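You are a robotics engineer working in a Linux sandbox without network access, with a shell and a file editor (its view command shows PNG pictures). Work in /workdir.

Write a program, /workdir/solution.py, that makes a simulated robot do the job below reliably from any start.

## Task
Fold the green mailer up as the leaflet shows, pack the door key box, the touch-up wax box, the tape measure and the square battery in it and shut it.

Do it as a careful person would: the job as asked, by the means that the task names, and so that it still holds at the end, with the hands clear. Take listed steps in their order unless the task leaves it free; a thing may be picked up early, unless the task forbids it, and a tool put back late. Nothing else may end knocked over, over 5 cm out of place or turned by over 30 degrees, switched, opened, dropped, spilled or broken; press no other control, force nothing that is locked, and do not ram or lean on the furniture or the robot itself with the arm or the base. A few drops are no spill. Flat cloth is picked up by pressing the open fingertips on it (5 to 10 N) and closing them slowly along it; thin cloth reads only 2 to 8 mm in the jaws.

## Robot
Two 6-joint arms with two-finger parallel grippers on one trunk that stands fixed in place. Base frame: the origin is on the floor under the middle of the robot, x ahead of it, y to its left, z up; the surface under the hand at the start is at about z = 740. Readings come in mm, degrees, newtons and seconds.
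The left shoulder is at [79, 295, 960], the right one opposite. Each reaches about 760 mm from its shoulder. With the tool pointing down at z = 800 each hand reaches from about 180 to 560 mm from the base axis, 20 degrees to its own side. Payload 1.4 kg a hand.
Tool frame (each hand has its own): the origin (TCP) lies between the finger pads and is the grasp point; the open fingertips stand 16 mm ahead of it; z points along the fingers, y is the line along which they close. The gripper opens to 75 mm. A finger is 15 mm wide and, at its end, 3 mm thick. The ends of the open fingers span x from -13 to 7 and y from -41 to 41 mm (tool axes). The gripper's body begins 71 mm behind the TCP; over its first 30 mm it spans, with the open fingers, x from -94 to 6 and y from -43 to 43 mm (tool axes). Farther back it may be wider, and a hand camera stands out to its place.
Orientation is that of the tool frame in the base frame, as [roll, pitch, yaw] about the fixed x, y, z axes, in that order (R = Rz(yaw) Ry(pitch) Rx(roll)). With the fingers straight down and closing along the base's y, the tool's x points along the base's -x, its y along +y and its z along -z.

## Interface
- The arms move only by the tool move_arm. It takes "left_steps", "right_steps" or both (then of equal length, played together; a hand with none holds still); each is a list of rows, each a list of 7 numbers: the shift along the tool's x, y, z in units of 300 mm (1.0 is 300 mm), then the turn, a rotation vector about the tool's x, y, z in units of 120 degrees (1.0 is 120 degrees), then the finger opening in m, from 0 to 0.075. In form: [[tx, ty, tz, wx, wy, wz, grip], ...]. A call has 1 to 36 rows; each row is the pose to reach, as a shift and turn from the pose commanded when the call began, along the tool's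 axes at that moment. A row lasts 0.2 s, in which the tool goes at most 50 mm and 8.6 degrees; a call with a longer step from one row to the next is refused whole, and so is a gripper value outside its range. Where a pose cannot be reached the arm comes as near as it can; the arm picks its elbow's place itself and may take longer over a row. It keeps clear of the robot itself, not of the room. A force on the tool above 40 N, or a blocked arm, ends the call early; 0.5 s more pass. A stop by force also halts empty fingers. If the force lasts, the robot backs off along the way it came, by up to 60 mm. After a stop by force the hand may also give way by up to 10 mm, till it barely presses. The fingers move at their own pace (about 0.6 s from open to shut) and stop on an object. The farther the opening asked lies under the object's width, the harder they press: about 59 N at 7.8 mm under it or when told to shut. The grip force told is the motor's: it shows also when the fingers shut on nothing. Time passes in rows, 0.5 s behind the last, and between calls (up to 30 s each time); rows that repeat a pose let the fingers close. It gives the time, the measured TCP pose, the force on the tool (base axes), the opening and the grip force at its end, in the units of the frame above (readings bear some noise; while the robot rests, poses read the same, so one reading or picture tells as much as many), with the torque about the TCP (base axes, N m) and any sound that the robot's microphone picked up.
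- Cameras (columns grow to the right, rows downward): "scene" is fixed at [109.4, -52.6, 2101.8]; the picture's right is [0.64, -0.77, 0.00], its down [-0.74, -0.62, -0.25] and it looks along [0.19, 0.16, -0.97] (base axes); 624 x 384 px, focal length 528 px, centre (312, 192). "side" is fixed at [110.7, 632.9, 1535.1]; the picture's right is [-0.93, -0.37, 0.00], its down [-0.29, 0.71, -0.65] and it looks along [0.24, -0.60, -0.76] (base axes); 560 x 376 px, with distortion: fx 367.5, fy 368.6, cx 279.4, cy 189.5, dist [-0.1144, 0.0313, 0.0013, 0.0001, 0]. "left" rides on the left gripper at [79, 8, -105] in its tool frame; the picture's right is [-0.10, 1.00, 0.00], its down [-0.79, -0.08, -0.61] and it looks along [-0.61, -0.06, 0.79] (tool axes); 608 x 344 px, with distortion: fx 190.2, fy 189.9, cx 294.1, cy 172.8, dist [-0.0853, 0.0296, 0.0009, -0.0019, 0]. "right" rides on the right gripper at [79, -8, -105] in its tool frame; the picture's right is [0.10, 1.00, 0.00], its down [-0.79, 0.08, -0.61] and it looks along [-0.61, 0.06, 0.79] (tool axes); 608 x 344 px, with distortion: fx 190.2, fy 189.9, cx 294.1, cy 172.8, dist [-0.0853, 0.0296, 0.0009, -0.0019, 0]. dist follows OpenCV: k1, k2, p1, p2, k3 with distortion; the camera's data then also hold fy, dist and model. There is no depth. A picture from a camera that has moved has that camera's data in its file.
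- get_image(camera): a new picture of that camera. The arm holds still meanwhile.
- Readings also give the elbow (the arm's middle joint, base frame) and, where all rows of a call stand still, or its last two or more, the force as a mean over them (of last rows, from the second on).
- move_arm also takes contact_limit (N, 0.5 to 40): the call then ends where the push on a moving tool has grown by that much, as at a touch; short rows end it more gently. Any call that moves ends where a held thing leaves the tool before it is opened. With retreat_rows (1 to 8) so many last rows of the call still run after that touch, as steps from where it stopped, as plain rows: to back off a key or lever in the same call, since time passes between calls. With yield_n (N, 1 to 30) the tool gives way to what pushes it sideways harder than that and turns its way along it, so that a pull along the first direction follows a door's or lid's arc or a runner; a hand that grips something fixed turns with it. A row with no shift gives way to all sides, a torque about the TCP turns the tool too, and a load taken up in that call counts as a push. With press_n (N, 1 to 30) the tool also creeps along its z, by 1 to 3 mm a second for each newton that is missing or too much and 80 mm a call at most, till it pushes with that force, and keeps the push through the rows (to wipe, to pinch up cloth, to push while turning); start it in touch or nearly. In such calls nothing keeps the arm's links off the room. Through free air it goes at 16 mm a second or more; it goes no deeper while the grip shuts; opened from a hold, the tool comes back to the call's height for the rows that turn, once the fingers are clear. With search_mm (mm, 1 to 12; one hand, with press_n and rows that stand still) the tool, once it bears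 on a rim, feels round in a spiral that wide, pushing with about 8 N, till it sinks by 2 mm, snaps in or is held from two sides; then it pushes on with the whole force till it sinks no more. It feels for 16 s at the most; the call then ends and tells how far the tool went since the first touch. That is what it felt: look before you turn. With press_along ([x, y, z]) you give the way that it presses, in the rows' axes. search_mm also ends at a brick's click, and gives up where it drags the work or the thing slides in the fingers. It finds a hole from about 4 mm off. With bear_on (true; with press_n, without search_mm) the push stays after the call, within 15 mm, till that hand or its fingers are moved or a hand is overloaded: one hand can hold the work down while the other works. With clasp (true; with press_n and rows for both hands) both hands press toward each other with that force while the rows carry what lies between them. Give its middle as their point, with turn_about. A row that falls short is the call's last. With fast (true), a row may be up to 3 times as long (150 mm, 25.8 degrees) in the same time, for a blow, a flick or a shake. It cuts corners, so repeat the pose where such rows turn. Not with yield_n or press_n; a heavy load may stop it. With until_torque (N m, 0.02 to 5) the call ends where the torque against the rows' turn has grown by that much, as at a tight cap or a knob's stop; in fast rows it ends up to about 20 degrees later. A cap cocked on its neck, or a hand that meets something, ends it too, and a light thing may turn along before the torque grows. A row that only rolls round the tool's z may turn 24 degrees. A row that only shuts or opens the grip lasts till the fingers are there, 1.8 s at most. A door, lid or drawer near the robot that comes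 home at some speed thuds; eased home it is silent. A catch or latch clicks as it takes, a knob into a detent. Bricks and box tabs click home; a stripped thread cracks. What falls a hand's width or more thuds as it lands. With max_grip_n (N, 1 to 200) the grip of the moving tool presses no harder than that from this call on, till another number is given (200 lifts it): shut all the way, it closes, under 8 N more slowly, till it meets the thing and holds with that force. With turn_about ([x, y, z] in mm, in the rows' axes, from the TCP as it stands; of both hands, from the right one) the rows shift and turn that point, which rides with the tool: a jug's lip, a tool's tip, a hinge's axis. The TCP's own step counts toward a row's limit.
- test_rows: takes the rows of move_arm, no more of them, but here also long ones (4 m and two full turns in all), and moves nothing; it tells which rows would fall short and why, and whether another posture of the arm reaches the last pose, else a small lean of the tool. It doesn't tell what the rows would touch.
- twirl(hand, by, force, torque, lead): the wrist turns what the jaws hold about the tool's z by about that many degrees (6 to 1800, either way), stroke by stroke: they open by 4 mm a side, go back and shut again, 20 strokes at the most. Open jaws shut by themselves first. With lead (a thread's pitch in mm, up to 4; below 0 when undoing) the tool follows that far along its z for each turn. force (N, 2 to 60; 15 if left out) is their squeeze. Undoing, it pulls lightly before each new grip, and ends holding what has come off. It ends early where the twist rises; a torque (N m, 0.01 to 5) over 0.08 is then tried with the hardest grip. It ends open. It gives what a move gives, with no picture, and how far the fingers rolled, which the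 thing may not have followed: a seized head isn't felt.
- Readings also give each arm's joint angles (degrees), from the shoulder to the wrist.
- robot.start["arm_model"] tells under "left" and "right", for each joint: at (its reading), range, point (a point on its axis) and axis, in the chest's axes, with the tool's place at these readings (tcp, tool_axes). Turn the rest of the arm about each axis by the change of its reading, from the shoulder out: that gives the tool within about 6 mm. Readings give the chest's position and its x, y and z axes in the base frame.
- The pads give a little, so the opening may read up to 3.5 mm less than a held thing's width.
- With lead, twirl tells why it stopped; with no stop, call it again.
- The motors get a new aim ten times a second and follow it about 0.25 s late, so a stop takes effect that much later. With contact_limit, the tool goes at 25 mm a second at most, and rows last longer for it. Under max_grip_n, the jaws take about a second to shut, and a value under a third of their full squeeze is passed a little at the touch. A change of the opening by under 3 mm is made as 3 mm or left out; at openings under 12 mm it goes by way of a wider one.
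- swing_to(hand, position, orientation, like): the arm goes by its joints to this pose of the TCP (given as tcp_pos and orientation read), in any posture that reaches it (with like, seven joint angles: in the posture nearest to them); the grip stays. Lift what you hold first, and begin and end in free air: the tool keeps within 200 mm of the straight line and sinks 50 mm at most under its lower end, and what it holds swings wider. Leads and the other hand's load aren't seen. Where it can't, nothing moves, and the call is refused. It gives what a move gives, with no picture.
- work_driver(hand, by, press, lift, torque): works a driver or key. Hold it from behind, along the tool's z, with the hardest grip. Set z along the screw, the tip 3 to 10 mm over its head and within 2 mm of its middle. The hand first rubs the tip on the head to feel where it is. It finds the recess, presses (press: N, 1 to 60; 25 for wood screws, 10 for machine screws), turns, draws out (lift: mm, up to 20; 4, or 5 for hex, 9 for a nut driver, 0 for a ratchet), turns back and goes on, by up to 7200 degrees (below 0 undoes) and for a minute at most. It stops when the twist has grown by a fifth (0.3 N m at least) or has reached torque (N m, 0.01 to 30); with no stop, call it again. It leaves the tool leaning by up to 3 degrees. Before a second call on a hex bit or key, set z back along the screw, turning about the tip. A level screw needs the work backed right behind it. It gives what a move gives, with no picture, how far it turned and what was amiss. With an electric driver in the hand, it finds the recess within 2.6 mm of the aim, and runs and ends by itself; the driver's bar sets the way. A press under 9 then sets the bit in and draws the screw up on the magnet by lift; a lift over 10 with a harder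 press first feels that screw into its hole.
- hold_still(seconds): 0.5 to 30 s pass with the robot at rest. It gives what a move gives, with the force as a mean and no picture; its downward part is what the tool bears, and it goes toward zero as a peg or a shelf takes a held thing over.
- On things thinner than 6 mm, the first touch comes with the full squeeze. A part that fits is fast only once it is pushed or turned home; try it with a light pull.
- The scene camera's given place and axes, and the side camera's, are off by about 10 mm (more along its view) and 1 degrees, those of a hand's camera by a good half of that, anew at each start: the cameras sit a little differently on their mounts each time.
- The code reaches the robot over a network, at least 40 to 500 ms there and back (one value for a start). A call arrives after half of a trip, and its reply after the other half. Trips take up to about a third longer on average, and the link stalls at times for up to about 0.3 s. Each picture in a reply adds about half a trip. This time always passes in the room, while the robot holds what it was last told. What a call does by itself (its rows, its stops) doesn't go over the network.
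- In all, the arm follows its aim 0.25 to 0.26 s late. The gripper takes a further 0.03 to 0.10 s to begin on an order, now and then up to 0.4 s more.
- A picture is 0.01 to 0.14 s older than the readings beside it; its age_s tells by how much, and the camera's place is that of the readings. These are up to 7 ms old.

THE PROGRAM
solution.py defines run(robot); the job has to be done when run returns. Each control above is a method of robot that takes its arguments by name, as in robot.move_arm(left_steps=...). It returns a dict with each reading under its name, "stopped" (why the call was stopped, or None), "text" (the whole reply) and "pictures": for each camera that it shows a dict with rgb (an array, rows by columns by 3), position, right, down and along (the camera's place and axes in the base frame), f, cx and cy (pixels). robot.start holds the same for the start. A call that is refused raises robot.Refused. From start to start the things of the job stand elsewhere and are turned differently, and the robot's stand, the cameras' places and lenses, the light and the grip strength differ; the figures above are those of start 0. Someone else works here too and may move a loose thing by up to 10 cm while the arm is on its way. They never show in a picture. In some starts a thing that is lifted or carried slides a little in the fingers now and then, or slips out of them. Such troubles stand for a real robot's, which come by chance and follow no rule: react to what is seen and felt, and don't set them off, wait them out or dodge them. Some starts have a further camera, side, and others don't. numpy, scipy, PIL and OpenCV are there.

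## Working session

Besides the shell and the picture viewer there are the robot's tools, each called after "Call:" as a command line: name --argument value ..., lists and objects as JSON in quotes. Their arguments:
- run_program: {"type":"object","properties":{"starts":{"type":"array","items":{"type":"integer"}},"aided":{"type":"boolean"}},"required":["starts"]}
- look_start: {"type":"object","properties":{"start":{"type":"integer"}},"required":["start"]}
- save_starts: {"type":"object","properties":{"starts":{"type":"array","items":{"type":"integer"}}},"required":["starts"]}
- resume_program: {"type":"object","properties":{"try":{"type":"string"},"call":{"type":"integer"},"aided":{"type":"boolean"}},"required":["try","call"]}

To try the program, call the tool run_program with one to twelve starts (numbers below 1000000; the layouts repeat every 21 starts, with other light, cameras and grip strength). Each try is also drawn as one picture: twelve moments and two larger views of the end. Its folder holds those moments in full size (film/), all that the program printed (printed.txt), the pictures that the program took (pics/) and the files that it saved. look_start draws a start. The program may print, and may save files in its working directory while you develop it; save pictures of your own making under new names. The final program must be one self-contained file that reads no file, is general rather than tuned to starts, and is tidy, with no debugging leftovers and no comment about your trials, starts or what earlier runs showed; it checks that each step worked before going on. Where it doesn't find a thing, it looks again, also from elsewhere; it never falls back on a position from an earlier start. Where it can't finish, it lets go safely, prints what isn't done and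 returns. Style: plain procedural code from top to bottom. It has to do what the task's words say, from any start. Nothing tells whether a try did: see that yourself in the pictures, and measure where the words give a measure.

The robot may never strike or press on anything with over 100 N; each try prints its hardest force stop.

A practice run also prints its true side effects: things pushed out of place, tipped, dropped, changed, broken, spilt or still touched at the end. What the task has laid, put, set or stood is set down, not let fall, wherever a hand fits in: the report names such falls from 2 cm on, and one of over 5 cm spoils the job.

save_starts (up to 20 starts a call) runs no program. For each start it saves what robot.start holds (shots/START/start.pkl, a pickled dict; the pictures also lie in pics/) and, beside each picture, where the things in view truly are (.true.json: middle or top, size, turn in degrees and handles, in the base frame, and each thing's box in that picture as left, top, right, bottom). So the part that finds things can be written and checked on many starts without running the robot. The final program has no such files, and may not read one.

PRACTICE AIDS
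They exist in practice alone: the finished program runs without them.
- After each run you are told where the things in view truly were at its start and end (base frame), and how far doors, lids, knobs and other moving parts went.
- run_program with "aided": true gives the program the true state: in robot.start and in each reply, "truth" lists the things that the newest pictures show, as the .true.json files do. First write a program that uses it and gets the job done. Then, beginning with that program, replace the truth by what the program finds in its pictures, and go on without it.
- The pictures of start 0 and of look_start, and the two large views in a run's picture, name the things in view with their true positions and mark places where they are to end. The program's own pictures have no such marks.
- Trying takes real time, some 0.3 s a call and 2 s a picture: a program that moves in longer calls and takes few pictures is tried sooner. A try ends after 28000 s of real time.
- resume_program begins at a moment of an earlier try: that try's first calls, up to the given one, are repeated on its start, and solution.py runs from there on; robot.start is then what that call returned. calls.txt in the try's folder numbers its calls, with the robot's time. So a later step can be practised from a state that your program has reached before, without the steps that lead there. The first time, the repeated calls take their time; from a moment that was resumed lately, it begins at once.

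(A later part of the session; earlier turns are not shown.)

```bash
cd /workdir; cat dev/base.py dev/act.py
```

```text
import numpy as np
import cv2
from scipy.spatial.transform import Rotation as Rot

HANDS = ('left', 'right')
X, Y, Z = np.eye(3)
LOWEST, HIGHEST = np.array([-148, -88, 2, -88, 2, -118]), np.array([173, 118, 175, 88, 178, 118])
S = {}


def rot(axis, degrees):
    axis = np.asarray(axis, float)
    return Rot.from_rotvec(axis / np.linalg.norm(axis) * np.radians(degrees)).as_matrix()


def sin(degrees):
    return np.sin(np.radians(degrees))


def cos(degrees):
    return np.cos(np.radians(degrees))


def unit(v):
    v = np.asarray(v, float)
    return v / np.linalg.norm(v)


def frame(R, p):
    T = np.eye(4)
    T[:3, :3], T[:3, 3] = R, p
    return T


def inv(T):
    return frame(T[:3, :3].T, -T[:3, :3].T @ T[:3, 3])


def apply(T, points):
    return np.asarray(points, float) @ T[:3, :3].T + T[:3, 3]


def turn_of(R):
    return Rot.from_matrix(R[:3, :3]).as_rotvec(degrees=True)


def aim(z, x):
    z = unit(z)
    x = unit(np.asarray(x, float) - z * np.dot(x, z))
    return np.column_stack([x, np.cross(z, x), z])


def joints_for(hand, T):
    side = 1 if hand == 'left' else -1
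    R = T[:3, :3]
    w = T[:3, 3] - 166.3 * R[:, 2] - 44.0 * R[:, 0] - [60, 300 * side, 960]
    az = np.arctan2(w[1], w[0])
    c, s = np.cos(az), np.sin(az)
    L = np.array([[c, s, 0], [-s, c, 0], [0, 0, 1]]) @ R
    swing = np.arcsin(np.clip(L[1, 2], -1, 1))
    pitch = np.arctan2(-L[2, 2], L[0, 2])
    roll = np.arctan2(L[1, 0], L[1, 1])
    r = np.hypot(w[0], w[1]) - 20 - 74 * np.cos(pitch)
    h = w[2] + 74 * np.sin(pitch)
    d = np.hypot(r, h)
    bend = np.arccos(np.clip((d * d - 264.0 ** 2 - 252.2 ** 2) / (2 * 264.0 * 252.2), -1, 1))
    upper = np.arctan2(r, h) - np.arctan2(252.2 * np.sin(bend), 264.0 + 252.2 * np.cos(bend))
    q = np.degrees([-side * az, upper, bend, pitch - upper - bend, side * swing, -side * roll])
    q += [0, 0, 13.76, 76.24, 90, 0]
    margin = min(np.min(q - LOWEST), np.min(HIGHEST - q), (508 - d) / 2)
    return q, margin


def reading(hand):
    r = S['reply']
    return frame(Rot.from_euler('xyz', r[hand + '_orientation'], degrees=True).as_matrix(), r[hand + '_tcp_pos'])


def begin(robot):
    S['robot'], S['reply'] = robot, robot.start
    S['cmd'] = {h: reading(h) for h in HANDS}
    S['grip'] = {h: min(75.0, robot.start[h + '_gripper_width']) for h in HANDS}


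def blend(A, B, s):
    w = Rot.from_matrix(A[:3, :3].T @ B[:3, :3]).as_rotvec()
    return frame(A[:3, :3] @ Rot.from_rotvec(w * s).as_matrix(), A[:3, 3] + s * (B[:3, 3] - A[:3, 3]))


def in_rows(last, paths, grips, step, turn):
    """Cut the hands' paths into short rows. A grip is one opening, or one for each pose."""
    rows, openings = {h: [] for h in paths}, {h: [] for h in paths}
    for k in range(max(map(len, paths.values()))):
        goal = {h: path[min(k, len(path) - 1)] for h, path in paths.items()}
        n = max(max(np.linalg.norm(goal[h][:3, 3] - last[h][:3, 3]) / step,
                    np.linalg.norm(turn_of(inv(last[h]) @ goal[h])) / turn) for h in paths)
        n = max(1, int(np.ceil(n)))
        for h in paths:
            grip = np.ravel((grips or {}).get(h, S['grip'][h]))
            rows[h] += [blend(last[h], goal[h], (i + 1) / n) for i in range(n)]
            openings[h] += list(np.linspace(*grip[np.clip([k - 1, k], 0, len(grip) - 1)], n + 1)[1:])
        last = goal
    return rows, openings


def play(paths, grips=None, step=40.0, turn=8.0, rest=0, **options):
    """Move the hands through lists of commanded poses, both in step with each other."""
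    hands = list(paths)
    rows, openings = in_rows(S['cmd'], paths, grips, step, turn)
    for h in hands:
        rows[h] += rows[h][-1:] * rest
        openings[h] += openings[h][-1:] * rest
    for first in range(0, len(rows[hands[0]]), 36):
        steps = {}
        for h in hands:
            moves = [inv(S['cmd'][h]) @ T for T in rows[h][first:first + 36]]
            steps[h + '_steps'] = [[*map(float, M[:3, 3] / 300), *map(float, turn_of(M) / 120), float(w) / 1000]
                                   for M, w in zip(moves, openings[h][first:])]
            S['grip'][h] = openings[h][first:first + 36][-1]
        S['reply'] = S['robot'].move_arm(**steps, **options)
        if S['reply']['stopped']:
            S['cmd'] = {h: reading(h) for h in HANDS}
            break
        for h in hands:
            S['cmd'][h] = rows[h][first:first + 36][-1]
    return S['reply']['stopped']


def go(hand, *poses, grip=None, **options):
    return play({hand: list(poses) or [S['cmd'][hand]]}, {} if grip is None else {hand: grip}, **options)


def look(camera):
    reply = S['robot'].get_image(camera=camera)
    S['seen'] = reply
    return reply['pictures'][camera]


def pose_for(hand, q):
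    side = 1 if hand == 'left' else -1
    A = rot(Z, -side * q[0])
    upper, fore, wrist = rot(Y, q[1]), rot(Y, q[1] + q[2] - 90), rot(Y, q[1] + q[2] + q[3] - 90)
    R = A @ wrist @ rot(Z, side * (q[4] - 90)) @ rot(X, -side * q[5]) @ np.array([[0, 0, 1], [0, 1, 0], [-1, 0, 0]])
    w = A @ (20 * X + upper @ [0, 0, 264.0] + fore @ [245.0, 0, 60.0] + wrist @ [74.0, 0, 0]) + [60, 300 * side, 960]
    return frame(R, w + 166.3 * R[:, 2] + 44.0 * R[:, 0])


def joint_reading(hand):
    return np.delete(S['reply'][hand + '_joint angles'], 2).astype(float)


TIP = np.array([2, 0, 13.5])
STIFFNESS = np.array([80, 80, 80, 10, 10, 10])


def other(hand):
    return HANDS[1 - HANDS.index(hand)]


def side_of(hand):
    return 1 if hand == 'left' else -1


def width(hand):
    return S['reply'][hand + '_gripper_width']


def pose(point, z, x, jaw=(0, 0, 0), box=None):
    """The hand's pose with a fingertip at this point of the box frame; jaw leads from the middle of the tips to that tip."""
    R = aim(z, x)
    offset = [2, np.sign(R[:, 1] @ jaw) * np.linalg.norm(jaw), 13.5]
    return (S['box'] if box is None else box) @ frame(R, np.asarray(point, float) - R @ offset)


def shifted(T, by):
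    return frame(T[:3, :3], T[:3, 3] + by)


def pressing(hand, T, force):
    """The pose to ask for so that the fingertips, held up at the pose T, push with this force."""
    q = joints_for(hand, T)[0]
    levers = np.array([apply(pose_for(hand, q + e), TIP) - apply(pose_for(hand, q - e), TIP) for e in np.eye(6)]) / 2
    return pose_for(hand, q + np.degrees(np.degrees(levers @ force) / 1000 / STIFFNESS))


def upright(hand, point, lean=15):
    return pose(point, [0, -side_of(hand) * sin(lean), -cos(lean)], -X, box=np.eye(4))


def rest_pose(hand):
    return upright(hand, [320, 380 * side_of(hand), 880], 0)


def wrapped(degrees):
    return (degrees + 180) % 360 - 180


def place_of(box):
    return np.array([box[0, 3], box[1, 3], np.degrees(np.arctan2(box[1, 0], box[0, 0]))])


def drag_blank(goal, limit):
    """Slide the flat blank toward the goal under one fingertip of each hand, by 50 degrees at most."""
    start = place_of(S['box'])
    turn = wrapped(goal[2] - start[2])
    share = min(1.0, 50 / max(abs(turn), 1))
    boxes = []
    for s in np.linspace(0, share, 7):
        box = box_frame(start + s * np.r_[goal[:2] - start[:2], turn])
        box[0, 3] -= max(0, apply(box, EDGE_POINT)[:, 0].max() - limit)
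        boxes.append(box)
    boxes[0] = S['box']
    spots = np.array([(u, v, CARD) for u in range(-180, 181, 20) for v in range(-90, 251, 20)], float)
    inside = [any(cv2.pointPolygonTest(np.array(p[3], np.float32), (u, v), False) >= 0 for p in PANELS.values()) for u, v, _ in spots]
    spots = spots[inside & (np.linalg.norm(spots[:, None] - EDGE_POINT, axis=2).min(1) > 14)]
    tracks = np.stack([apply(box, spots) for box in boxes], 1)
    paths = {}
    for h in HANDS:
        liked = [np.clip(limit - 240, 330, 400), tracks[:, :, 1].mean() + 110 * side_of(h)]
        track = tracks[np.argmin((((tracks[:, :, :2] - liked) * [1, 1.3]) ** 2).sum(2).max(1))]
        paths[h] = [upright(h, p) for p in track]
    drive({h: [shifted(paths[h][0], 70 * Z), shifted(paths[h][0], 25 * Z)] for h in HANDS}, {h: 0 for h in HANDS})
    ahead = {h: shifted(paths[h][-1], 16 * (paths[h][-1] - paths[h][-2])[:3, 3] / max(3, np.linalg.norm((paths[h][-1] - paths[h][-2])[:3, 3]))) for h in HANDS}
    drive({h: [shifted(paths[h][0], -9 * Z)] for h in HANDS}, step=6); state('pressed', *HANDS)
    drive({h: [shifted(T, -9 * Z) for T in paths[h] + [ahead[h]]] for h in HANDS}, step=8, rest=1)
    print('lag', [(where(h) - paths[h][-1])[:3, 3] for h in HANDS], [S['reply'][h + '_ft_force'] for h in HANDS], place_of(boxes[-1]))
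    drive({h: [shifted(paths[h][-1], 15 * Z)] for h in HANDS}, step=5)
    drive({h: [shifted(paths[h][-1], 70 * Z)] for h in HANDS})
    S['box'] = boxes[-1]


def across(v, z, lean, jaw=0.0, x=20, box=None):
    """A pose for the blank lying crosswise: x mm beyond its middle, the fingers pointing toward the lid by lean."""
    near = -np.sign(S['box'][0, 0])
    return pose([-near * x, v, z], [0, sin(lean), -cos(lean)], near * X, jaw * Y, box)


def on_front(angle, radius=34, raised=0):
    """The hand gripping the front wall, with the base raised about the back crease."""
    box = S['box'] @ inv(panel_frames({'back': raised})['back'])
    return across(-54 - radius * cos(angle), CARD / 2 + radius * sin(angle), 90 - angle, box=box)


def lift_front_edge(hand):
    """Pinch the front wall between its edge and the base and roll the hand, so that the edge stays raised."""
    move(hand, across(-42, 60, 2.5, 37.5, 28), across(-42, 25, 2.5, 37.5, 28), grip=75, max_grip_n=200)
    move(hand, across(-42, -38, 2.5, 37.5, 28), step=6, rest=1); state('press', hand)
    move(hand, grip=0, max_grip_n=12, rest=3); state('shut', hand)
    if width(hand) < 45:
        return
    jaw = width(hand) / 2
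    move(hand, across(-42, -38, -22, jaw, 28), turn=3, rest=15); state('rolled', hand)
    move(hand, across(-42, -10, -22, jaw, 28), step=8)
    move(hand, grip=75, rest=1)
    move(hand, across(-42, 30, -22, 37.5, 28), step=10, max_grip_n=200); state('off', hand)


def crease_long_walls(hand):
    back = other(hand)
    drive({hand: [across(-90, 70, 10), across(-150, 40, 60, -17), across(-130, 15, 60, -17)],
           back: [across(130, 100, -30), across(100, 50, -30), across(85, 20, -30)]}, {hand: 34, back: 0})
    drive({hand: [across(-124, 5, 60, -17), across(-122, -4, 60, -17)], back: [across(85, 1, -30), pressing(back, across(85, 0, -30), -14 * Z)]}, step=5); state('down', hand, back)
    move(hand, across(-88, -4, 60, -17), step=5, rest=1); state('under', hand)
    move(hand, on_front(30), grip=0, rest=3); state('grip', hand, back)
    move(hand, *[on_front(30 - a / 4, raised=a) for a in range(10, 71, 10)], rest=2); state('raised', hand, back)
    move(back, across(85, 1, -30), across(85, 15, -30), step=8)
    drive({hand: [on_front(30 - a / 4, raised=a) for a in (60, 45, 30, 15, 0)], back: [across(100, 50, -30), across(130, 100, -30), across(140, 140, -30)]}); state('lowered', hand, back)
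    move(hand, *[on_front(a) for a in (45, 60, 75, 90, 105, 115, 100, 85, 70, 60)]); state('60', hand)
    move(hand, grip=30, rest=1)
    move(hand, on_front(60, 90)); state('off', hand)


def behind(v, sign, radius, angle, lean):
    """The shut fingers against the outside of a long wall."""
    return across(v + sign * (radius * cos(angle) + 4 * sin(angle)), CARD / 2 + radius * sin(angle) - 4 * cos(angle), -sign * lean)


def in_box(vector):
    return S['box'][:3, :3] @ vector


def overfold_long_walls(hand):
    back = other(hand)
    drive({hand: [across(-140, 70, 45), behind(-54, -1, 45, 25, 55)], back: [across(40, 110, -25), across(24, 18, -25)]}, {hand: 0, back: 0})
    move(back, across(24, 1, -25), pressing(back, across(24, 0, -25), -14 * Z), step=5); state('hold', hand, back)
    front = [pressing(hand, behind(-54, -1, 42, a, lean), in_box(force)) for a, lean, force in
             ((60, 55, (0, 1, 0)), (90, 55, (0, 4, -1)), (115, 50, (0, 4.5, -4)), (138, 50, (0, 3, -7.5)))]
    move(hand, *front, step=6, rest=3); state('flat', hand, back)
    move(back, across(24, 1, -25), across(24, 20, -25), step=8)
    move(back, across(80, 120, -25), across(220, 190, -40), across(300, 130, -55), across(290, 40, -60), across(210, 35, -60)); state('round', hand, back)
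    move(back, *[behind(54, 1, r, a, lean) for r, a, lean in ((150, 28, 60), (150, 45, 60), (145, 62, 60), (100, 70, 60), (65, 75, 60), (45, 82, 55))], step=12); state('80', back)
    rear = [pressing(back, behind(54, 1, 42, a, lean), in_box(force)) for a, lean, force in
            ((90, 50, (0, -3, -1)), (115, 40, (0, -4.5, -4)), (140, 25, (0, -3, -8)))]
    move(back, *rear, step=6, rest=3); state('pressed', hand, back)
    S['reply'] = S['robot'].hold_still(seconds=25); state('held', hand, back)
    move(back, *rear[::-1], behind(54, 1, 45, 70, 55), across(130, 60, -55), step=10); state('back off', back)
    move(hand, *front[::-1], across(-140, 70, 45), step=10); state('front off', hand)


def over_front(hand, u, z, lean, wall=90, out=0):
    """The hand astride the front wall, leaning along it toward its own side, with the camera on that side."""
    s = -side_of(hand)
    box = S['box'] @ frame(rot(X, 90 - wall), [0, -54, 0])
    return pose([s * u, -out, z], [-s * sin(lean), 0, -cos(lean)], s * X, box=box)


def turn_box(hand, goal):
    """Take the box by its front wall and slide it round to the goal."""
    start = place_of(S['box'])
    move(hand, across(130, 260, -20), over_front(hand, 30, 280, 0), over_front(hand, 30, 80, 0, 84, 5), grip=60)
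    move(hand, over_front(hand, 30, 34, 0, 84, 5), step=10)
    move(hand, over_front(hand, 30, 34, 0, 84), grip=0, rest=3); state('taken', hand)
    assert width(hand) > 1.2
    held = inv(S['box']) @ S['goal'][hand]
    boxes = [box_frame(start + s * np.r_[goal[:2] - start[:2], wrapped(goal[2] - start[2])]) for s in np.linspace(0, 1, 7)]
    move(hand, *[shifted(box @ held, 2 * Z) for box in boxes], step=12, turn=3.5, rest=1)
    S['box'] = boxes[-1]; state('turned', hand)
    move(hand, grip=50, rest=1)
    move(hand, over_front(hand, 30, 100, 0, 84))


def holding(hand, wall):
    return over_front(hand, 44, 38, 36, wall)


def take_front(hand, wall):
    wide = over_front(hand, 44, 38, 36, 84, 4)
    move(hand, shifted(wide, 70 * Z), shifted(wide, 30 * Z), grip=54)
    move(hand, wide, step=10)
    move(hand, holding(hand, 84), grip=0, rest=3)
    assert width(hand) > 1.2
    move(hand, pressing(hand, holding(hand, wall), -10 * Z), step=6); state('front held', hand)


def release_front(hand):
    move(hand, holding(hand, 86), step=8)
    move(hand, grip=44, rest=1)
    move(hand, shifted(holding(hand, 86), 70 * Z))


def on_ear(hand, end, angle, out, near, twist, z, radius=36):
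    s = -side_of(hand)
    point = [s * (85 + radius * cos(angle) + 6 * sin(angle)), end * (58 - radius * sin(angle) + 6 * cos(angle)), z]
    return pose(point, [-s * sin(out) / cos(out), sin(near) / cos(near), -1], [-s * cos(twist), -sin(twist), 0])


EAR_COURSE = {1: np.array([(-35, 42, -15, 0, 23), (10, 42, -12, 0, 23), (45, 42, 0, 0, 27), (90, 38, 20, 10, 30), (125, 32, 28, 10, 28), (160, 28, 32, 10, 27)]),
              -1: np.array([(-35, 30, 10, 20, 24), (0, 30, 10, 20, 24), (45, 30, 5, 20, 27), (90, 30, 0, 15, 27), (125, 25, -5, 15, 27), (148, 25, -10, 15, 27)])}


def between(table, value):
    return [np.interp(value, table[:, 0], column) for column in table.T]


def fold_ear(hand, end):
    s = -side_of(hand)
    angles = np.arange(-35, 161, 15)
    path = [on_ear(hand, end, *between(EAR_COURSE[end], a)) for a in angles]
    push = [in_box([-s * sin(a), -end * cos(a), 0]) * np.clip(a / 10, 0, 2.5) for a in angles]
    move(hand, shifted(path[0], in_box([s * 70, 0, 50])), shifted(path[0], in_box([s * 40, 0, 10])), path[0], grip=0); state('at ear', hand)
    for k in range(0, 14, 2):
        move(hand, *[pressing(hand, T, F) for T, F in zip(path[k:k + 2], push[k:])], step=8); state('ear %d' % angles[k + 1], hand)
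    move(hand, rest=10); state('ear', hand, other(hand))
    move(hand, *path[:-7:-1], shifted(path[-7], in_box([s * 70, 0, 20])), step=15); state('let go', hand)


def from_side(hand, u, v, z, lean, near=0, jaw=0.0):
    """A pose at the box's end on the hand's own side; with jaw, the point is the inner fingertip."""
    s = -side_of(hand)
    R = rot(Y, s * lean) @ rot(X, near)
    return pose([s * u, v, z], R @ -Z, R @ -Y, R @ X * -s * jaw)


def on_inner_wall(hand, outer, roll, lean, near, opening, radius=40):
    """The inner fingertip against the side flap, with its outer wall and its roll at these angles."""
    F = panel_frames({'right outer': outer, 'right top': roll / 2, 'right inner': roll / 2})['right inner']
    u, _, z = apply(F, [153.2 + radius, 0, -2 * cos(roll / 2)])
    return from_side(hand, u, -10, z, lean, near, opening / 2)


ROLL = np.array([(8, 0, 60, 0, 0), (30, 15, 60, 0, 0), (50, 30, 60, 5, 0), (65, 45, 60, 10, 40), (80, 60, 58, 15, 66), (90, 80, 52, 20, 72),
                 (92, 100, 42, 25, 64), (92, 120, 30, 25, 54), (92, 140, 18, 25, 42), (92, 160, 8, 25, 28), (91, 170, 4, 25, 19), (90, 180, -2, 25, 12)])


def clicks():
    return S['reply']['text'].count('click')


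def right_back_wall(hand):
    """Push the back wall upright from behind."""
    way = [from_side(hand, 200, -5, 50, 58), from_side(hand, 190, 95, 35, 70), from_side(hand, 75, 95, 35, 70)]
    move(hand, *way, grip=0)
    move(hand, from_side(hand, 75, 52, 35, 70), way[2], step=6)
    move(hand, *way[1::-1]); state('righted', hand)


def raise_side_wall(hand):
    holder = other(hand)
    above = holding(holder, 88)
    drive({holder: [above, shifted(above, 32 * Z)], hand: [from_side(hand, 240, -28, 60, 55), from_side(hand, 240, -28, 25, 60)]}, {hand: 0}, step=15); state('lifted', hand, holder)
    move(hand, from_side(hand, 230, -28, 6, 60), from_side(hand, 196, -28, 6, 60), step=10); state('under', hand)
    drive({holder: [shifted(above, 28 * Z), above, pressing(holder, above, -12 * Z)],
           hand: [from_side(hand, 190, -25, 30, 60), from_side(hand, 175, -20, 40, 60), from_side(hand, 160, -15, 46, 60)]}, step=8); state('down', hand, holder)
    ckpt('entered')


def crease_wall_top(hand):
    s = -side_of(hand)
    for u, z, lean, inward, down in ((143, 64, 64, 1, 0), (119, 78, 68, 2, 0), (92, 83, 72, 3, 0), (78, 81, 76, 5, 2), (69, 73, 80, 4, 5), (66, 64, 82, 2, 8), (66, 60, 82, 2, 10)):
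        move(hand, pressing(hand, from_side(hand, u, -5, z, lean, 10), in_box([-s * inward, 0, -down])), step=8); state('top %d %d' % (u, z), hand)
    move(hand, rest=15); state('held', hand)
    move(hand, from_side(hand, 68, -5, 72, 80, 10), from_side(hand, 85, -5, 85, 74, 10), from_side(hand, 120, -5, 80, 66, 10), from_side(hand, 150, -10, 60, 60, 5), step=10); state('sprung', hand)


def roll_side_wall(hand):
    heard = 0
    move(hand, from_side(hand, 160, -10, 60, 60, 5), step=15)
    for r in ROLL[3:]:
        move(hand, on_inner_wall(hand, *r), grip=r[4], step=6, turn=3); state('roll %d' % r[1], hand)
        heard += clicks()
    S['heard'] = heard


def seat_side_wall(hand):
    heard = S['heard']
    for z in (36, 46, 52, 49):
        if heard >= 2:
            break
        move(hand, from_side(hand, 85, -5, z, 6, 25), grip=18, step=5, rest=1); state('raised', hand)
        move(hand, grip=0, rest=3); state('pinched', hand)
        heard += clicks()
        for lean in (-10, -18, -25):
            move(hand, pressing(hand, from_side(hand, 85, -5, z, lean, 25), -8 * Z), step=4, turn=3, rest=1); state('lean %d' % lean, hand)
            heard += clicks()
        move(hand, from_side(hand, 85, -5, z, -8, 25), grip=20, step=5, turn=4); state('open', hand)
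        heard += clicks()
    move(hand, grip=24, rest=1)
    move(hand, from_side(hand, 85, -5, 60, 0, 25), from_side(hand, 100, -20, 100, 10, 25), from_side(hand, 190, -20, 130, 30, 15), grip=30); state('off', hand)


def on_wing(hand, angle, out, near, twist, radius=38):
    s = -side_of(hand)
    point = [s * (77 + radius * cos(angle) + 6 * sin(angle)), 62 - radius * sin(angle) + 6 * cos(angle), 106]
    return pose(point, [-s * sin(out) / cos(out), sin(near) / cos(near), -1], [-s * cos(twist), -sin(twist), 0])


WING_COURSE = np.array(((-30, 50, -10, 0), (0, 48, -5, 0), (45, 46, 5, 0), (90, 42, 20, 10), (125, 38, 30, 10), (165, 34, 36, 10)))


def fold_wing(hand):
    s = -side_of(hand)
    angles = np.arange(-30, 166, 15)
    path = [on_wing(hand, a, *[np.interp(a, WING_COURSE[:, 0], column) for column in WING_COURSE.T[1:]]) for a in angles]
    push = [in_box([-s * sin(a), -cos(a), 0]) * np.clip(a / 10, 0, 4) for a in angles]
    move(hand, shifted(path[0], in_box([s * 80, -60, 20])), shifted(path[0], in_box([s * 50, 0, 10])), path[0], grip=0); state('at wing', hand)
    move(hand, *[pressing(hand, T, F) for T, F in zip(path, push)], step=8, rest=10); state('wing', hand, other(hand))
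    move(hand, *path[:-8:-1], shifted(path[-7], in_box([s * 80, -10, 20])), step=15); state('let go', hand)


def on_tuck(lid, tuck, radius, depth=0.0):
    """A point of the tuck flap in the box frame, and the flap's direction."""
    F = panel_frames({'back': 86, 'lid': lid, 'tuck': tuck})['tuck']
    return apply(F, [0, 216.5 + radius, CARD / 2 - depth]), F[:3, 1]


def holding_tuck(hand, lid, tuck, radius=34):
    point, along = on_tuck(lid, tuck, radius)
    return pose(point + side_of(hand) * -10 * X, -along, -side_of(hand) * X)
```

```bash
cd /workdir; cat dev/cam.py dev/model.py dev/vis.py dev/dbg.py dev/e7.py dev/mk.py
```

```text
def camera_frame(pic):
    along = unit(pic['along'])
    return frame(aim(along, pic['right']), pic['position'])


def project(pic, C, points):
    """Pixels and depths of points for a camera standing at the frame C."""
    q = (np.asarray(points, float) - C[:3, 3]) @ C[:3, :3]
    depth = q[..., 2]
    x, y = q[..., 0] / np.maximum(depth, 1.0), q[..., 1] / np.maximum(depth, 1.0)
    k1, k2, p1, p2, k3 = pic['dist'] if pic.get('dist') is not None else (0, 0, 0, 0, 0)
    r2 = np.minimum(x * x + y * y, 4.0)
    k = 1 + r2 * (k1 + r2 * (k2 + r2 * k3))
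    xd = x * k + 2 * p1 * x * y + p2 * (r2 + 2 * x * x)
    yd = y * k + p1 * (r2 + 2 * y * y) + 2 * p2 * x * y
    return np.stack([pic['f'] * xd + pic['cx'] - 0.5, pic.get('fy', pic['f']) * yd + pic['cy'] - 0.5], -1), depth


def sample(image, pixels):
    shape = pixels.shape[:-1]
    flat = np.clip(pixels.reshape(-1, 2), -5, 5000).astype(np.float32)
    pad = np.resize(flat, (-(-len(flat) // 512) * 512, 2)).reshape(-1, 512, 2)
    out = cv2.remap(image, pad, None, cv2.INTER_LINEAR, borderMode=cv2.BORDER_REPLICATE)
    return out.reshape(-1, *image.shape[2:])[:len(flat)].reshape(*shape, *image.shape[2:])


CARD = 2.9
TABLE = 740.0


def mirrored(points):
    return [(-u, v) for u, v in points[::-1]]


def flipped(points):
    return [(u, -v) for u, v in points[::-1]]


EAR = [(85, 57), (130, 57), (133, 60.5), (133, 95), (109, 108), (85, 110.5)]
WING = [(77, 113), (85, 115), (94, 119.5), (106, 130), (117, 144), (125, 159), (125, 192), (77, 209)]
TUCK = [(71.5, 216.5), (71.5, 250), (70, 257), (66, 263), (60, 267), (53, 268)]
FRONT = [(0, -100.5), (5.5, -102), (9.5, -106), (11, -111.5), (85, -111.5), (85, -54)]
BACK = [(85, 54), (85, 111.7)]
BASE = [(88.3, -54), (88.3, 54)]
LID = [(77, 111.7), (77, 216.5)]
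PANELS = {'base': (None, None, None, BASE + mirrored(BASE)),
          'front': ('base', (0, -54), -X, FRONT + mirrored(FRONT)[:-1]),
          'back': ('base', (0, 54), X, BACK + mirrored(BACK)),
          'lid': ('back', (0, 111.7), X, LID + mirrored(LID)),
          'tuck': ('lid', (0, 216.5), X, TUCK + mirrored(TUCK))}
for name, parent, hinge, shape in (('front ear', 'front', 85, flipped(EAR)), ('back ear', 'back', 85, EAR), ('wing', 'lid', 77, WING),
                                   ('outer', 'base', 88.3, [(88.3, -54.3), (146.3, -54.3), (146.3, 54.3), (88.3, 54.3)]),
                                   ('top', 'outer', 146.3, [(146.3, -51), (153.2, -51), (153.2, 51), (146.3, 51)]),
                                   ('inner', 'top', 153.2, [(153.2, -50.5), (207.5, -47.5), (207.5, 47.5), (153.2, 50.5)])):
    for side, word in ((1, 'right '), (-1, 'left ')):
        PANELS[word + name] = (parent if parent in PANELS else word + parent, (side * hinge, 0), -side * Y,
                               shape if side > 0 else mirrored(shape))


def panel_frames(folds):
    """Where each panel's flat coordinates come to lie in the box frame at these fold angles."""
    frames = {'base': np.eye(4)}
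    for name, (parent, hinge, axis, _) in PANELS.items():
        if parent:
            R, pivot = rot(axis, folds.get(name, 0.0)), np.array([*hinge, CARD / 2])
            frames[name] = frames[parent] @ frame(R, pivot - R @ pivot)
    return frames


def edge_samples(spacing=4.0):
    """Points along the cut edges of the flat blank: panel, place and outward normal."""
    names, points, normals = [], [], []
    shapes = [np.array(p[3], np.float32) for p in PANELS.values()]
    for name, shape in zip(PANELS, shapes):
        for a, b in zip(shape, np.roll(shape, -1, 0)):
            length = np.linalg.norm(b - a)
            normal = np.array([b[1] - a[1], a[0] - b[0]]) / length
            count = max(1, round(length / spacing))
            for s in (np.arange(count) + 0.5) / count:
                p = a + s * (b - a)
                if all(cv2.pointPolygonTest(other, tuple(map(float, p + normal)), False) < 0 for other in shapes):
                    names.append(name), points.append([*p, 0]), normals.append([*normal, 0])
    return np.array(names), np.array(points), np.array(normals)


FINGER = np.array([(-47.1, 1.9, -35.2), (-16.1, -0.2, -0.7), (-3.3, -0.4, 12.8), (5.1, -0.4, 13.4), (8.4, 1.4, 14.5),
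                   (7.9, 6.9, -13.9), (8.3, 21.7, -50.3), (11.3, 21.2, -61.0)])


def nudged(T, x):
    return frame(Rot.from_rotvec(x[3:6], degrees=True).as_matrix() @ T[:3, :3], T[:3, 3] + x[:3])


def solve(residuals, x, sigma, scale, rounds=4, centre=None):
    """Robust Gauss-Newton fit with a Gaussian prior. Gives the estimate and its covariance."""
    centre = np.zeros(len(x)) if centre is None else centre
    prior = 1 / np.asarray(sigma, float) ** 2
    for _ in range(rounds):
        r = residuals(x)
        J = np.array([(residuals(x + 0.01 * e) - r) / 0.01 for e in np.eye(len(x))]).T
        w = 1 / (scale ** 2 + r ** 2)
        cover = np.linalg.inv(J.T @ (J * w[:, None]) + np.diag(prior))
        x = x - cover @ (J.T @ (w * r) + prior * (x - centre))
    return x, cover


def normals_in_picture(pixels, ahead):
    t = ahead - pixels
    return np.stack([t[:, 1], -t[:, 0]], 1) / (np.linalg.norm(t, axis=1)[:, None] + 1e-9)


def best_step(score, offsets, reach):
    k = np.clip(np.argmax(score * (1 - 0.3 * (offsets / reach) ** 2), 1), 1, len(offsets) - 2)
    i = np.arange(len(k))
    a, b, c = score[i, k - 1], score[i, k], score[i, k + 1]
    return offsets[k] + 0.5 * np.clip(0.5 * (a - c) / np.minimum(a - 2 * b + c, -1e-6), -1, 1), b


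def fit_mount(hand, pics):
    """Find how the hand's camera sits, from the outlines of the open fingers in its pictures."""
    given = inv(pics[0]['tool']) @ camera_frame(pics[0])
    points, ahead = [], []
    for a, b, n in zip(FINGER, FINGER[1:], (8, 6, 1, 1, 7, 9, 5)):
        for side in (1, -1):
            for s in (np.arange(n) + 0.5) / n * 0.8 + 0.1:
                points.append((a + s * (b - a) + [0, 37.5, 0]) * [1, side, 1])
                ahead.append(points[-1] + side * unit(b - a) * [1, side, 1])
    rgb = cv2.GaussianBlur(np.mean([p['rgb'] for p in pics], 0).astype(np.float32), (0, 0), 0.7)
    light = rgb[..., 1] + 1.5 * np.maximum(0, rgb[..., 1] - (rgb[..., 0] + rgb[..., 2]) / 2)

    def outline(x):
        pixels = project(pics[0], nudged(given, x), points)[0]
        return pixels, normals_in_picture(pixels, project(pics[0], nudged(given, x), ahead)[0])

    def contrast(x):
        pixels, n = outline(x)
        outside, inside = sample(light, pixels + 3 * n), sample(light, pixels - 3 * n)
        return np.minimum((outside - inside) / (outside + inside + 10), 0.25).mean()

    x = max((np.array([a, b, c, 0, 0, 0.0]) for a in range(-15, 16, 3) for b in range(-9, 10, 3) for c in range(-18, 19, 3)), key=contrast)
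    for reach in (5, 3, 2, 2):
        pixels, n = outline(x)
        offsets = np.arange(-reach - 1, reach + 1.01, 0.5)
        profile = sample(light, pixels[:, None] + offsets[None, :, None] * n[:, None])
        shift, _ = best_step(profile[:, 4:] - profile[:, :-4], offsets[2:-2], 10 * reach)
        found = pixels + shift[:, None] * n
        x, _ = solve(lambda x: ((project(pics[0], nudged(given, x), points)[0] - found) * n).sum(1), x, [10] * 3 + [0.6] * 3, max(0.4, reach / 5))
    S['mount'][hand] = nudged(given, x)
    return np.median(np.abs(shift))


def own_fingers(pic):
    """Mask of what the gripper hides in its own camera's picture."""
    mask = np.zeros(pic['rgb'].shape[:2], np.float32)
    if pic['name'] in HANDS:
        finger = np.vstack([FINGER, [(11, 22, -68), (-40, 22, -68), (-80, 0, -50)]]) + [0, pic['width'] / 2, 0]
        body = [(12, -45, -60), (12, 45, -60), (5, 52, -90), (-20, 52, -140), (-20, -52, -140), (5, -52, -90)]
        for shape in (finger, finger * [1, -1, 1], body):
            cv2.fillPoly(mask, [np.round(project(pic, S['mount'][pic['name']], shape)[0]).astype(np.int32)], 1)
    return cv2.dilate(mask, np.ones((9, 9)))


def green_share(pic):
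    """How much of each pixel is green card, from 0 to 1."""
    rgb = pic['rgb'].astype(np.float32)
    g = (rgb[..., 1] - (rgb[..., 0] + rgb[..., 2]) / 2) / (rgb.sum(-1) + 15)
    smooth = cv2.blur(g, (5, 5))
    low = np.percentile(smooth, 25)
    card = smooth[smooth > low + 0.06]
    high = np.percentile(card, 50) if len(card) > 200 else low + 0.14
    return np.clip((g - low) / (high - low), 0, 1).astype(np.float32)


EDGE_PANEL, EDGE_POINT, EDGE_NORMAL = edge_samples()


def fit_flat(pic, C, sigma, reaches=(25, 16, 10, 6, 4, 3, 3), skip=()):
    """Refine the camera's frame C, given in the box frame, on the outline of the flat blank."""
    keep = ~((np.abs(np.abs(EDGE_POINT[:, 1]) - 55.5) < 3) & (np.abs(EDGE_POINT[:, 0]) < 136)) & ~np.isin(EDGE_PANEL, skip)
    P, N = EDGE_POINT[keep].copy(), EDGE_NORMAL[keep]
    P[:, 2] = np.where(((C[:3, 3] - P) * N).sum(1) > 0, 0, CARD)
    green, hidden = green_share(pic), own_fingers(pic)
    size = np.array(green.shape[::-1])
    x = np.zeros(6)
    for reach in reaches:
        pixels, depth = project(pic, nudged(C, x), P)
        n = normals_in_picture(pixels, project(pic, nudged(C, x), P + np.cross(N, Z))[0])
        n *= np.sign(((project(pic, nudged(C, x), P + N)[0] - pixels) * n).sum(1))[:, None]
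        offsets = np.arange(-reach - 3, reach + 3.01, 0.5)
        run = np.cumsum(sample(green, pixels[:, None] + offsets[None, :, None] * n[:, None]), 1)
        shift, strength = best_step((2 * run[:, 6:-6] - run[:, :-12] - run[:, 12:]) / 6, offsets[6:-6] + 0.25, reach)
        found = pixels + shift[:, None] * n
        ok = (strength > 0.4) & (depth > 20) & (found > 4).all(1) & (found < size - 5).all(1) & (sample(hidden, found) < 0.01)
        miss = lambda x: ((project(pic, nudged(C, x), P[ok])[0] - found[ok]) * n[ok]).sum(1)
        x, cover = solve(miss, x, sigma, max(0.7, reach / 4))
    return nudged(C, x), cover, int((np.abs(miss(x)) < 1.0).sum())


def gravity_share(q):
    upper, fore = np.sin(np.radians([q[1], q[1] + q[2] - 13.76]))
    return upper + 0.57 * fore - 1.3, fore - 0.85


def joint_error(q, e):
    shoulder, elbow = gravity_share(q)
    return e[:6] + np.array([0, e[9] * shoulder, e[10] * elbow, 0, 0, 0])


def true_pose(hand, q, e=None):
    e = S['error'][hand] if e is None else e
    T = pose_for(hand, q + joint_error(q, e))
    T[:3, 3] += e[6:9]
    return T @ nudged(np.eye(4), e[11:17])


def joints_to_read(hand, T):
    e = S['error'][hand]
    T = T @ inv(nudged(np.eye(4), e[11:17]))
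    T[:3, 3] -= e[6:9]
    q = joints_for(hand, T)[0]
    return q - joint_error(q - e[:6], e)


def where(hand):
    return true_pose(hand, joints_for(hand, reading(hand))[0])


def photo(camera):
    pic = dict(look(camera), name=camera)
    if camera in HANDS:
        pic.update(tool=reading(camera), width=S['reply'][camera + '_gripper_width'], q=joints_for(camera, reading(camera))[0])
    return pic


ERROR_SIGMA = np.array([1.0, 2, 2.5, 3, 2, 1.5, 4, 4, 4, 1.0, 1.5, 0.7, 0.5, 0.7, 0.3, 0.3, 0.3])


def box_frame(x):
    return frame(rot(Z, x[2]), [x[0], x[1], TABLE])


def fit_arms():
    """Fit the joint errors of both arms and the blank's places to all sightings so far."""
    count = len(ERROR_SIGMA)

    def residuals(x):
        out = []
        for hand, q, place, C, weight in S['sightings']:
            e = x[count * HANDS.index(hand):][:count]
            D = inv(box_frame(x[2 * count + 3 * place:])) @ true_pose(hand, q, e) @ S['mount'][hand]
            out.append(weight @ np.r_[D[:3, 3] - C[:3, 3], turn_of(D @ inv(C))])
        return np.concatenate(out)

    x = np.r_[S['error']['left'], S['error']['right'], np.ravel(S['places'])]
    centre = np.r_[np.zeros(2 * count), np.ravel(S['places'])]
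    x, _ = solve(residuals, x, np.r_[ERROR_SIGMA, ERROR_SIGMA, [100] * 3 * len(S['places'])], 1.5, 5, centre)
    S['error'] = {'left': x[:count], 'right': x[count:2 * count]}
    S['places'] = list(x[2 * count:].reshape(-1, 3))
    S['box'] = box_frame(S['places'][-1])
    return residuals(x)


def sight_blank(pic, **options):
    hand = pic['name']
    guess = inv(S['box']) @ true_pose(hand, pic['q']) @ S['mount'][hand]
    C, cover, hits = fit_flat(pic, guess, [30] * 3 + [8] * 3, **options)
    if hits >= 60:
        lever = np.eye(6)
        lever[:3, 3:] = -np.radians(np.cross(np.eye(3), C[:3, 3] - (C @ inv(S['mount'][hand]))[:3, 3])).T * -1
        noise = lever @ np.diag([0.8] * 3 + [0.2] * 3) ** 2 @ lever.T
        S['sightings'].append((hand, pic['q'], len(S['places']) - 1, C, np.linalg.inv(np.linalg.cholesky(4 * cover + noise))))
    return hits


def drive(paths, grips=None, step=25.0, turn=5.0, rest=0, **options):
    """Take the true hands through lists of poses, making up for joint errors and joint friction."""
    rows, openings = in_rows(S['goal'], paths, grips, step, turn)
    for h, poses in rows.items():
        joints = joints_for(h, reading(h))[0]
        lead = joints_for(h, S['cmd'][h])[0] - joints
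        for i, T in enumerate(poses):
            q = joints_to_read(h, T)
            friction = np.array([0.3, np.clip(1.15 + 0.9 * gravity_share(q)[0], 0.8, 1.4), 0.65, 0.68, 0.7, 0.76])
            moving = np.abs(q - joints) > 0.08
            lead = np.where(moving, friction * np.sign(q - joints), np.clip(lead, -friction, friction))
            joints = np.where(moving, q, joints)
            poses[i] = pose_for(h, np.clip(joints + lead, LOWEST + 1, HIGHEST - 1))
    stopped = play(rows, openings, step=48.0, turn=8.4, rest=rest, **options)
    S['goal'].update({h: where(h) for h in HANDS} if stopped else {h: path[-1] for h, path in paths.items()})
    return stopped


def move(hand, *poses, grip=None, **options):
    return drive({hand: list(poses) or [S['goal'][hand]]}, {} if grip is None else {hand: grip}, **options)


def start_up(robot):
    begin(robot)
    S['error'] = {h: np.zeros(len(ERROR_SIGMA)) for h in HANDS}
    S['goal'] = {h: reading(h) for h in HANDS}
    S['mount'], S['sightings'] = {}, []

import pickle, re
np.set_printoptions(precision=1, suppress=True, linewidth=200)
DOWN = np.diag([-1., 1, -1])
LOG = []
def truth():
    return {t['name'].replace('green mailer ', ''): t for t in S.get('seen', S['reply']).get('truth', [])}
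def true_box(r=None):
    t = {t['name']: t for t in (r or S['reply'])['truth']}['green mailer']
    return frame(rot(Z, t['yaw']), [t['centre'][0], t['centre'][1], 740.0])
def short(n):
    return ''.join(w[0] for w in n.split()).upper() if ' ' in n else n
def angles(r=None):
    r = r or S['reply']
    out = []
    for t in r.get('truth', []):
        if t['name'] == 'green mailer': out.append('box(%d,%d,%d;%d,%d)' % (*(np.array(t['centre']) - [0, 0, 741]), t['yaw'], t['tilt']))
    return ' '.join(out + sorted('%s=%.0f' % (short(t['name'][13:]), t['now']) for t in r.get('truth', []) if 'now' in t and abs(t['now']) > 0.9))
def show(tag, *hands):
    r = S['reply']
    for h in hands:
        T = reading(h); C = S['cmd'][h]
        print(tag, h[0], 't%.1f' % r['clock'], 'p', T[:3, 3], 'p-cmd', T[:3, 3] - C[:3, 3], 'rot', C[:3, :3] @ turn_of(inv(C) @ T), 'F', np.array(r[h + '_ft_force']), 'w', r[h + '_gripper_width'], r['stopped'] or '')
def snap(cam, tag=''):
    p = look(cam)
    LOG.append({'tag': tag, 'cam': cam, 'pic': p, 'reply': {k: v for k, v in S['reply'].items() if k != 'pictures'}, 'truth': S['seen'].get('truth'), 'cmd': dict(S['cmd'])})
    pickle.dump(LOG, open('log.pkl', 'wb'))
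    return p

def tool(tip, z, x, offset=(0, 0, 16)):
    """pose in the world for a tip given in the box frame"""
    R = aim(z, x)
    return S['box'] @ frame(R, np.asarray(tip, float) - R @ offset)
def tip(h, offset=(0, 0, 16)):
    return apply(inv(S['box']) @ where(h), offset)
def tell(tag, *hands):
    r = S['reply']
    for h in hands:
        G = apply(inv(S['box']) @ S['goal'][h], [0, 0, 16])
        print(tag, h[0], 't%.0f' % r['clock'], 'tip', tip(h), 'goal', G, 'F', np.array(r[h + '_ft_force']) @ S['box'][:3, :3], 'w', r[h + '_gripper_width'], r['stopped'] or '', r.get('sound') or '')
def calibrate():
    t = {t['name']: t for t in S['reply']['truth']}['green mailer']
    S['places'] = [np.array([t['centre'][0], t['centre'][1], t['yaw']])]
    S['box'] = box_frame(S['places'][0])
    c = S['box'][:3, 3]
    park = {'left': frame(DOWN, [300, 330, 900]), 'right': frame(DOWN, [300, -330, 900])}
    drive({h: [park[h]] for h in HANDS}, step=35, turn=6)
    for h in HANDS:
        s = 1 if h == 'left' else -1
        pics = []
        for d, z, x in (([20, 60 * s, 100], [0, 0, -1], [-1, 0, 0]), ([0, -30 * s, 60], [0, -0.4 * s, -1], [-1, 0, 0]), ([20, 70 * s, 60], [0.1, -0.3 * s, -1], [0, s, 0]), ([-50, 20 * s, 60], [0.4, 0, -1], [-1, 0.5 * s, 0])):
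            move(h, frame(aim(z, x), c + d), rest=1, step=35, turn=6)
            pics.append(photo(h))
        print('mount', fit_mount(h, pics), S['mount'][h][:3, 3], [sight_blank(p) for p in pics])
        move(h, park[h], step=35, turn=6)
    r = fit_arms()
    print('res', np.abs(r).max(), np.std(r), S['places'], S['error'])
def save_state():
    print('STATE', repr({k: S[k] for k in ('places',)}))
    pickle.dump({k: v for k, v in S.items() if k not in ('robot', 'reply', 'seen')}, open('state_%d.pkl' % S['reply']['clock'], 'wb'))
def test(h, *poses):
    rows = [inv(S['cmd'][h]) @ T for T in poses]
    r = S['robot'].test_rows(**{h + '_steps': [[*map(float, M[:3, 3] / 300), *map(float, turn_of(M) / 120), S['grip'][h] / 1000] for M in rows]})
    return r
import copy, base64, zlib
CK = {}
class Counter:
    def __init__(s, robot, n=0): s.robot, s.n, s.start, s.Refused = robot, n, robot.start, robot.Refused
    def __getattr__(s, name):
        def f(**k):
            s.n += 1
            return getattr(s.robot, name)(**k)
        return f
def ckpt(name):
    CK[name] = (S['robot'].n, copy.deepcopy({k: v for k, v in S.items() if k not in ('robot', 'reply', 'seen')}))
    pickle.dump(CK, open('ckpt.pkl', 'wb'))
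    note('CKPT', name, S['robot'].n)
def resume(robot):
    start_up(Counter(robot))
    if 'SAVED' in globals():
        name, n, st = pickle.loads(zlib.decompress(base64.b64decode(SAVED)))
        S.update(st); S['robot'].n = n
        return name
def true_angle(name):
    for t in S['reply']['truth']:
        if t['name'] == 'green mailer ' + name: return t['now']
def truth_pose():
    loc = {'front wall': (0, -54), 'back wall': (0, 54), 'right outer wall': (88.3, 0), 'left outer wall': (-88.3, 0)}
    t = {t['name']: t for t in S['reply']['truth']}['green mailer']
    return np.array([t['centre'][0], t['centre'][1], t['yaw']])
def follow_truth():
    """shift the believed box by what the truth has moved since the first call"""
    if 'truth0' not in S: S['truth0'] = (truth_pose(), S['places'][-1].copy())
    return box_frame(S['truth0'][1] + truth_pose() - S['truth0'][0])
def locate(*a, **k):
    S['box'] = follow_truth()
def state(tag, *hands):
    r = S['reply']
    note(tag, *['%s%s w%.0f F%s' % (h[0], tip(h, (2, 0, 13.5)).round().astype(int), r[h + '_gripper_width'], (np.array(r[h + '_ft_force']) @ S['box'][:3, :3]).round().astype(int)) for h in hands], angles(), (r['stopped'] or '')[:60], *re.findall(r'[^\n]*(?:click|thud|crack|[Ss]ound|hear)[^\n]*', r['text'])[:1], *['SHORT ' + x[:75] for x in re.findall(r'row \d+: ([^)]*short[^)]*)', r['text'].replace(' (1 is at the shoulder)', ''))[:1]])

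def note(*a):
    with open('log.txt', 'a') as f: print(*a, file=f)


def run(robot):
    at = resume(robot)
    steps = ['lifted', 'creased', 'walls', 'turned', 'ears1', 'ears2', 'pushed', 'raised', 'topped', 'rolled', 'side1', 'swapped', 'rolled2', 'side2', 'wing1', 'wing2']
    for name in steps[steps.index(at) + 1:]:
        locate()
        if name == 'creased': crease_long_walls('left')
        if name == 'walls': overfold_long_walls('left')
        if name == 'turned':
            move('left', rest_pose('left'))
            turn_box('right', np.array([420, 0, -90]))
        if name == 'ears1':
            take_front('right', 83); locate(); fold_ear('left', 1); fold_ear('left', -1); release_front('right')
        if name == 'ears2':
            move('right', upright('right', [380, -250, 850], 30))
            take_front('left', 83); locate(); fold_ear('right', 1); fold_ear('right', -1)
        if name == 'pushed': right_back_wall('right')
        if name == 'raised': raise_side_wall('right')
        if name == 'topped': crease_wall_top('right')
        if name == 'rolled': right_back_wall('right'); roll_side_wall('right')
        if name == 'side1': seat_side_wall('right')
        if name == 'swapped':
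            release_front('left')
            move('left', upright('left', [380, 250, 850], 30))
            locate(); take_front('right', 90)
        if name == 'rolled2': raise_side_wall('left'); locate(); crease_wall_top('left'); roll_side_wall('left')
        if name == 'side2': seat_side_wall('left')
        if name == 'wing1': fold_wing('left')
        if name == 'wing2':
            release_front('right'); move('right', upright('right', [380, -250, 850], 30))
            locate(); take_front('left', 90); locate(); fold_wing('right')
        ckpt(name)
        
import sys, pickle, base64, zlib, glob, py_compile
src = ''.join(open('/workdir/dev/%s.py' % f).read() for f in sys.argv[1].split())
if len(sys.argv) > 2:
    d = glob.glob('/workdir/runs/%s*' % sys.argv[2])[0]
    n, st = pickle.load(open(d + '/ckpt.pkl', 'rb'))[sys.argv[3]]
    src += '\nSAVED = %r\n' % base64.b64encode(zlib.compress(pickle.dumps((sys.argv[3], n, st))))
    print('resume', d.split('/')[-1], n)
open('/workdir/solution.py', 'w').write(src)
py_compile.compile('/workdir/solution.py', doraise=True)
```

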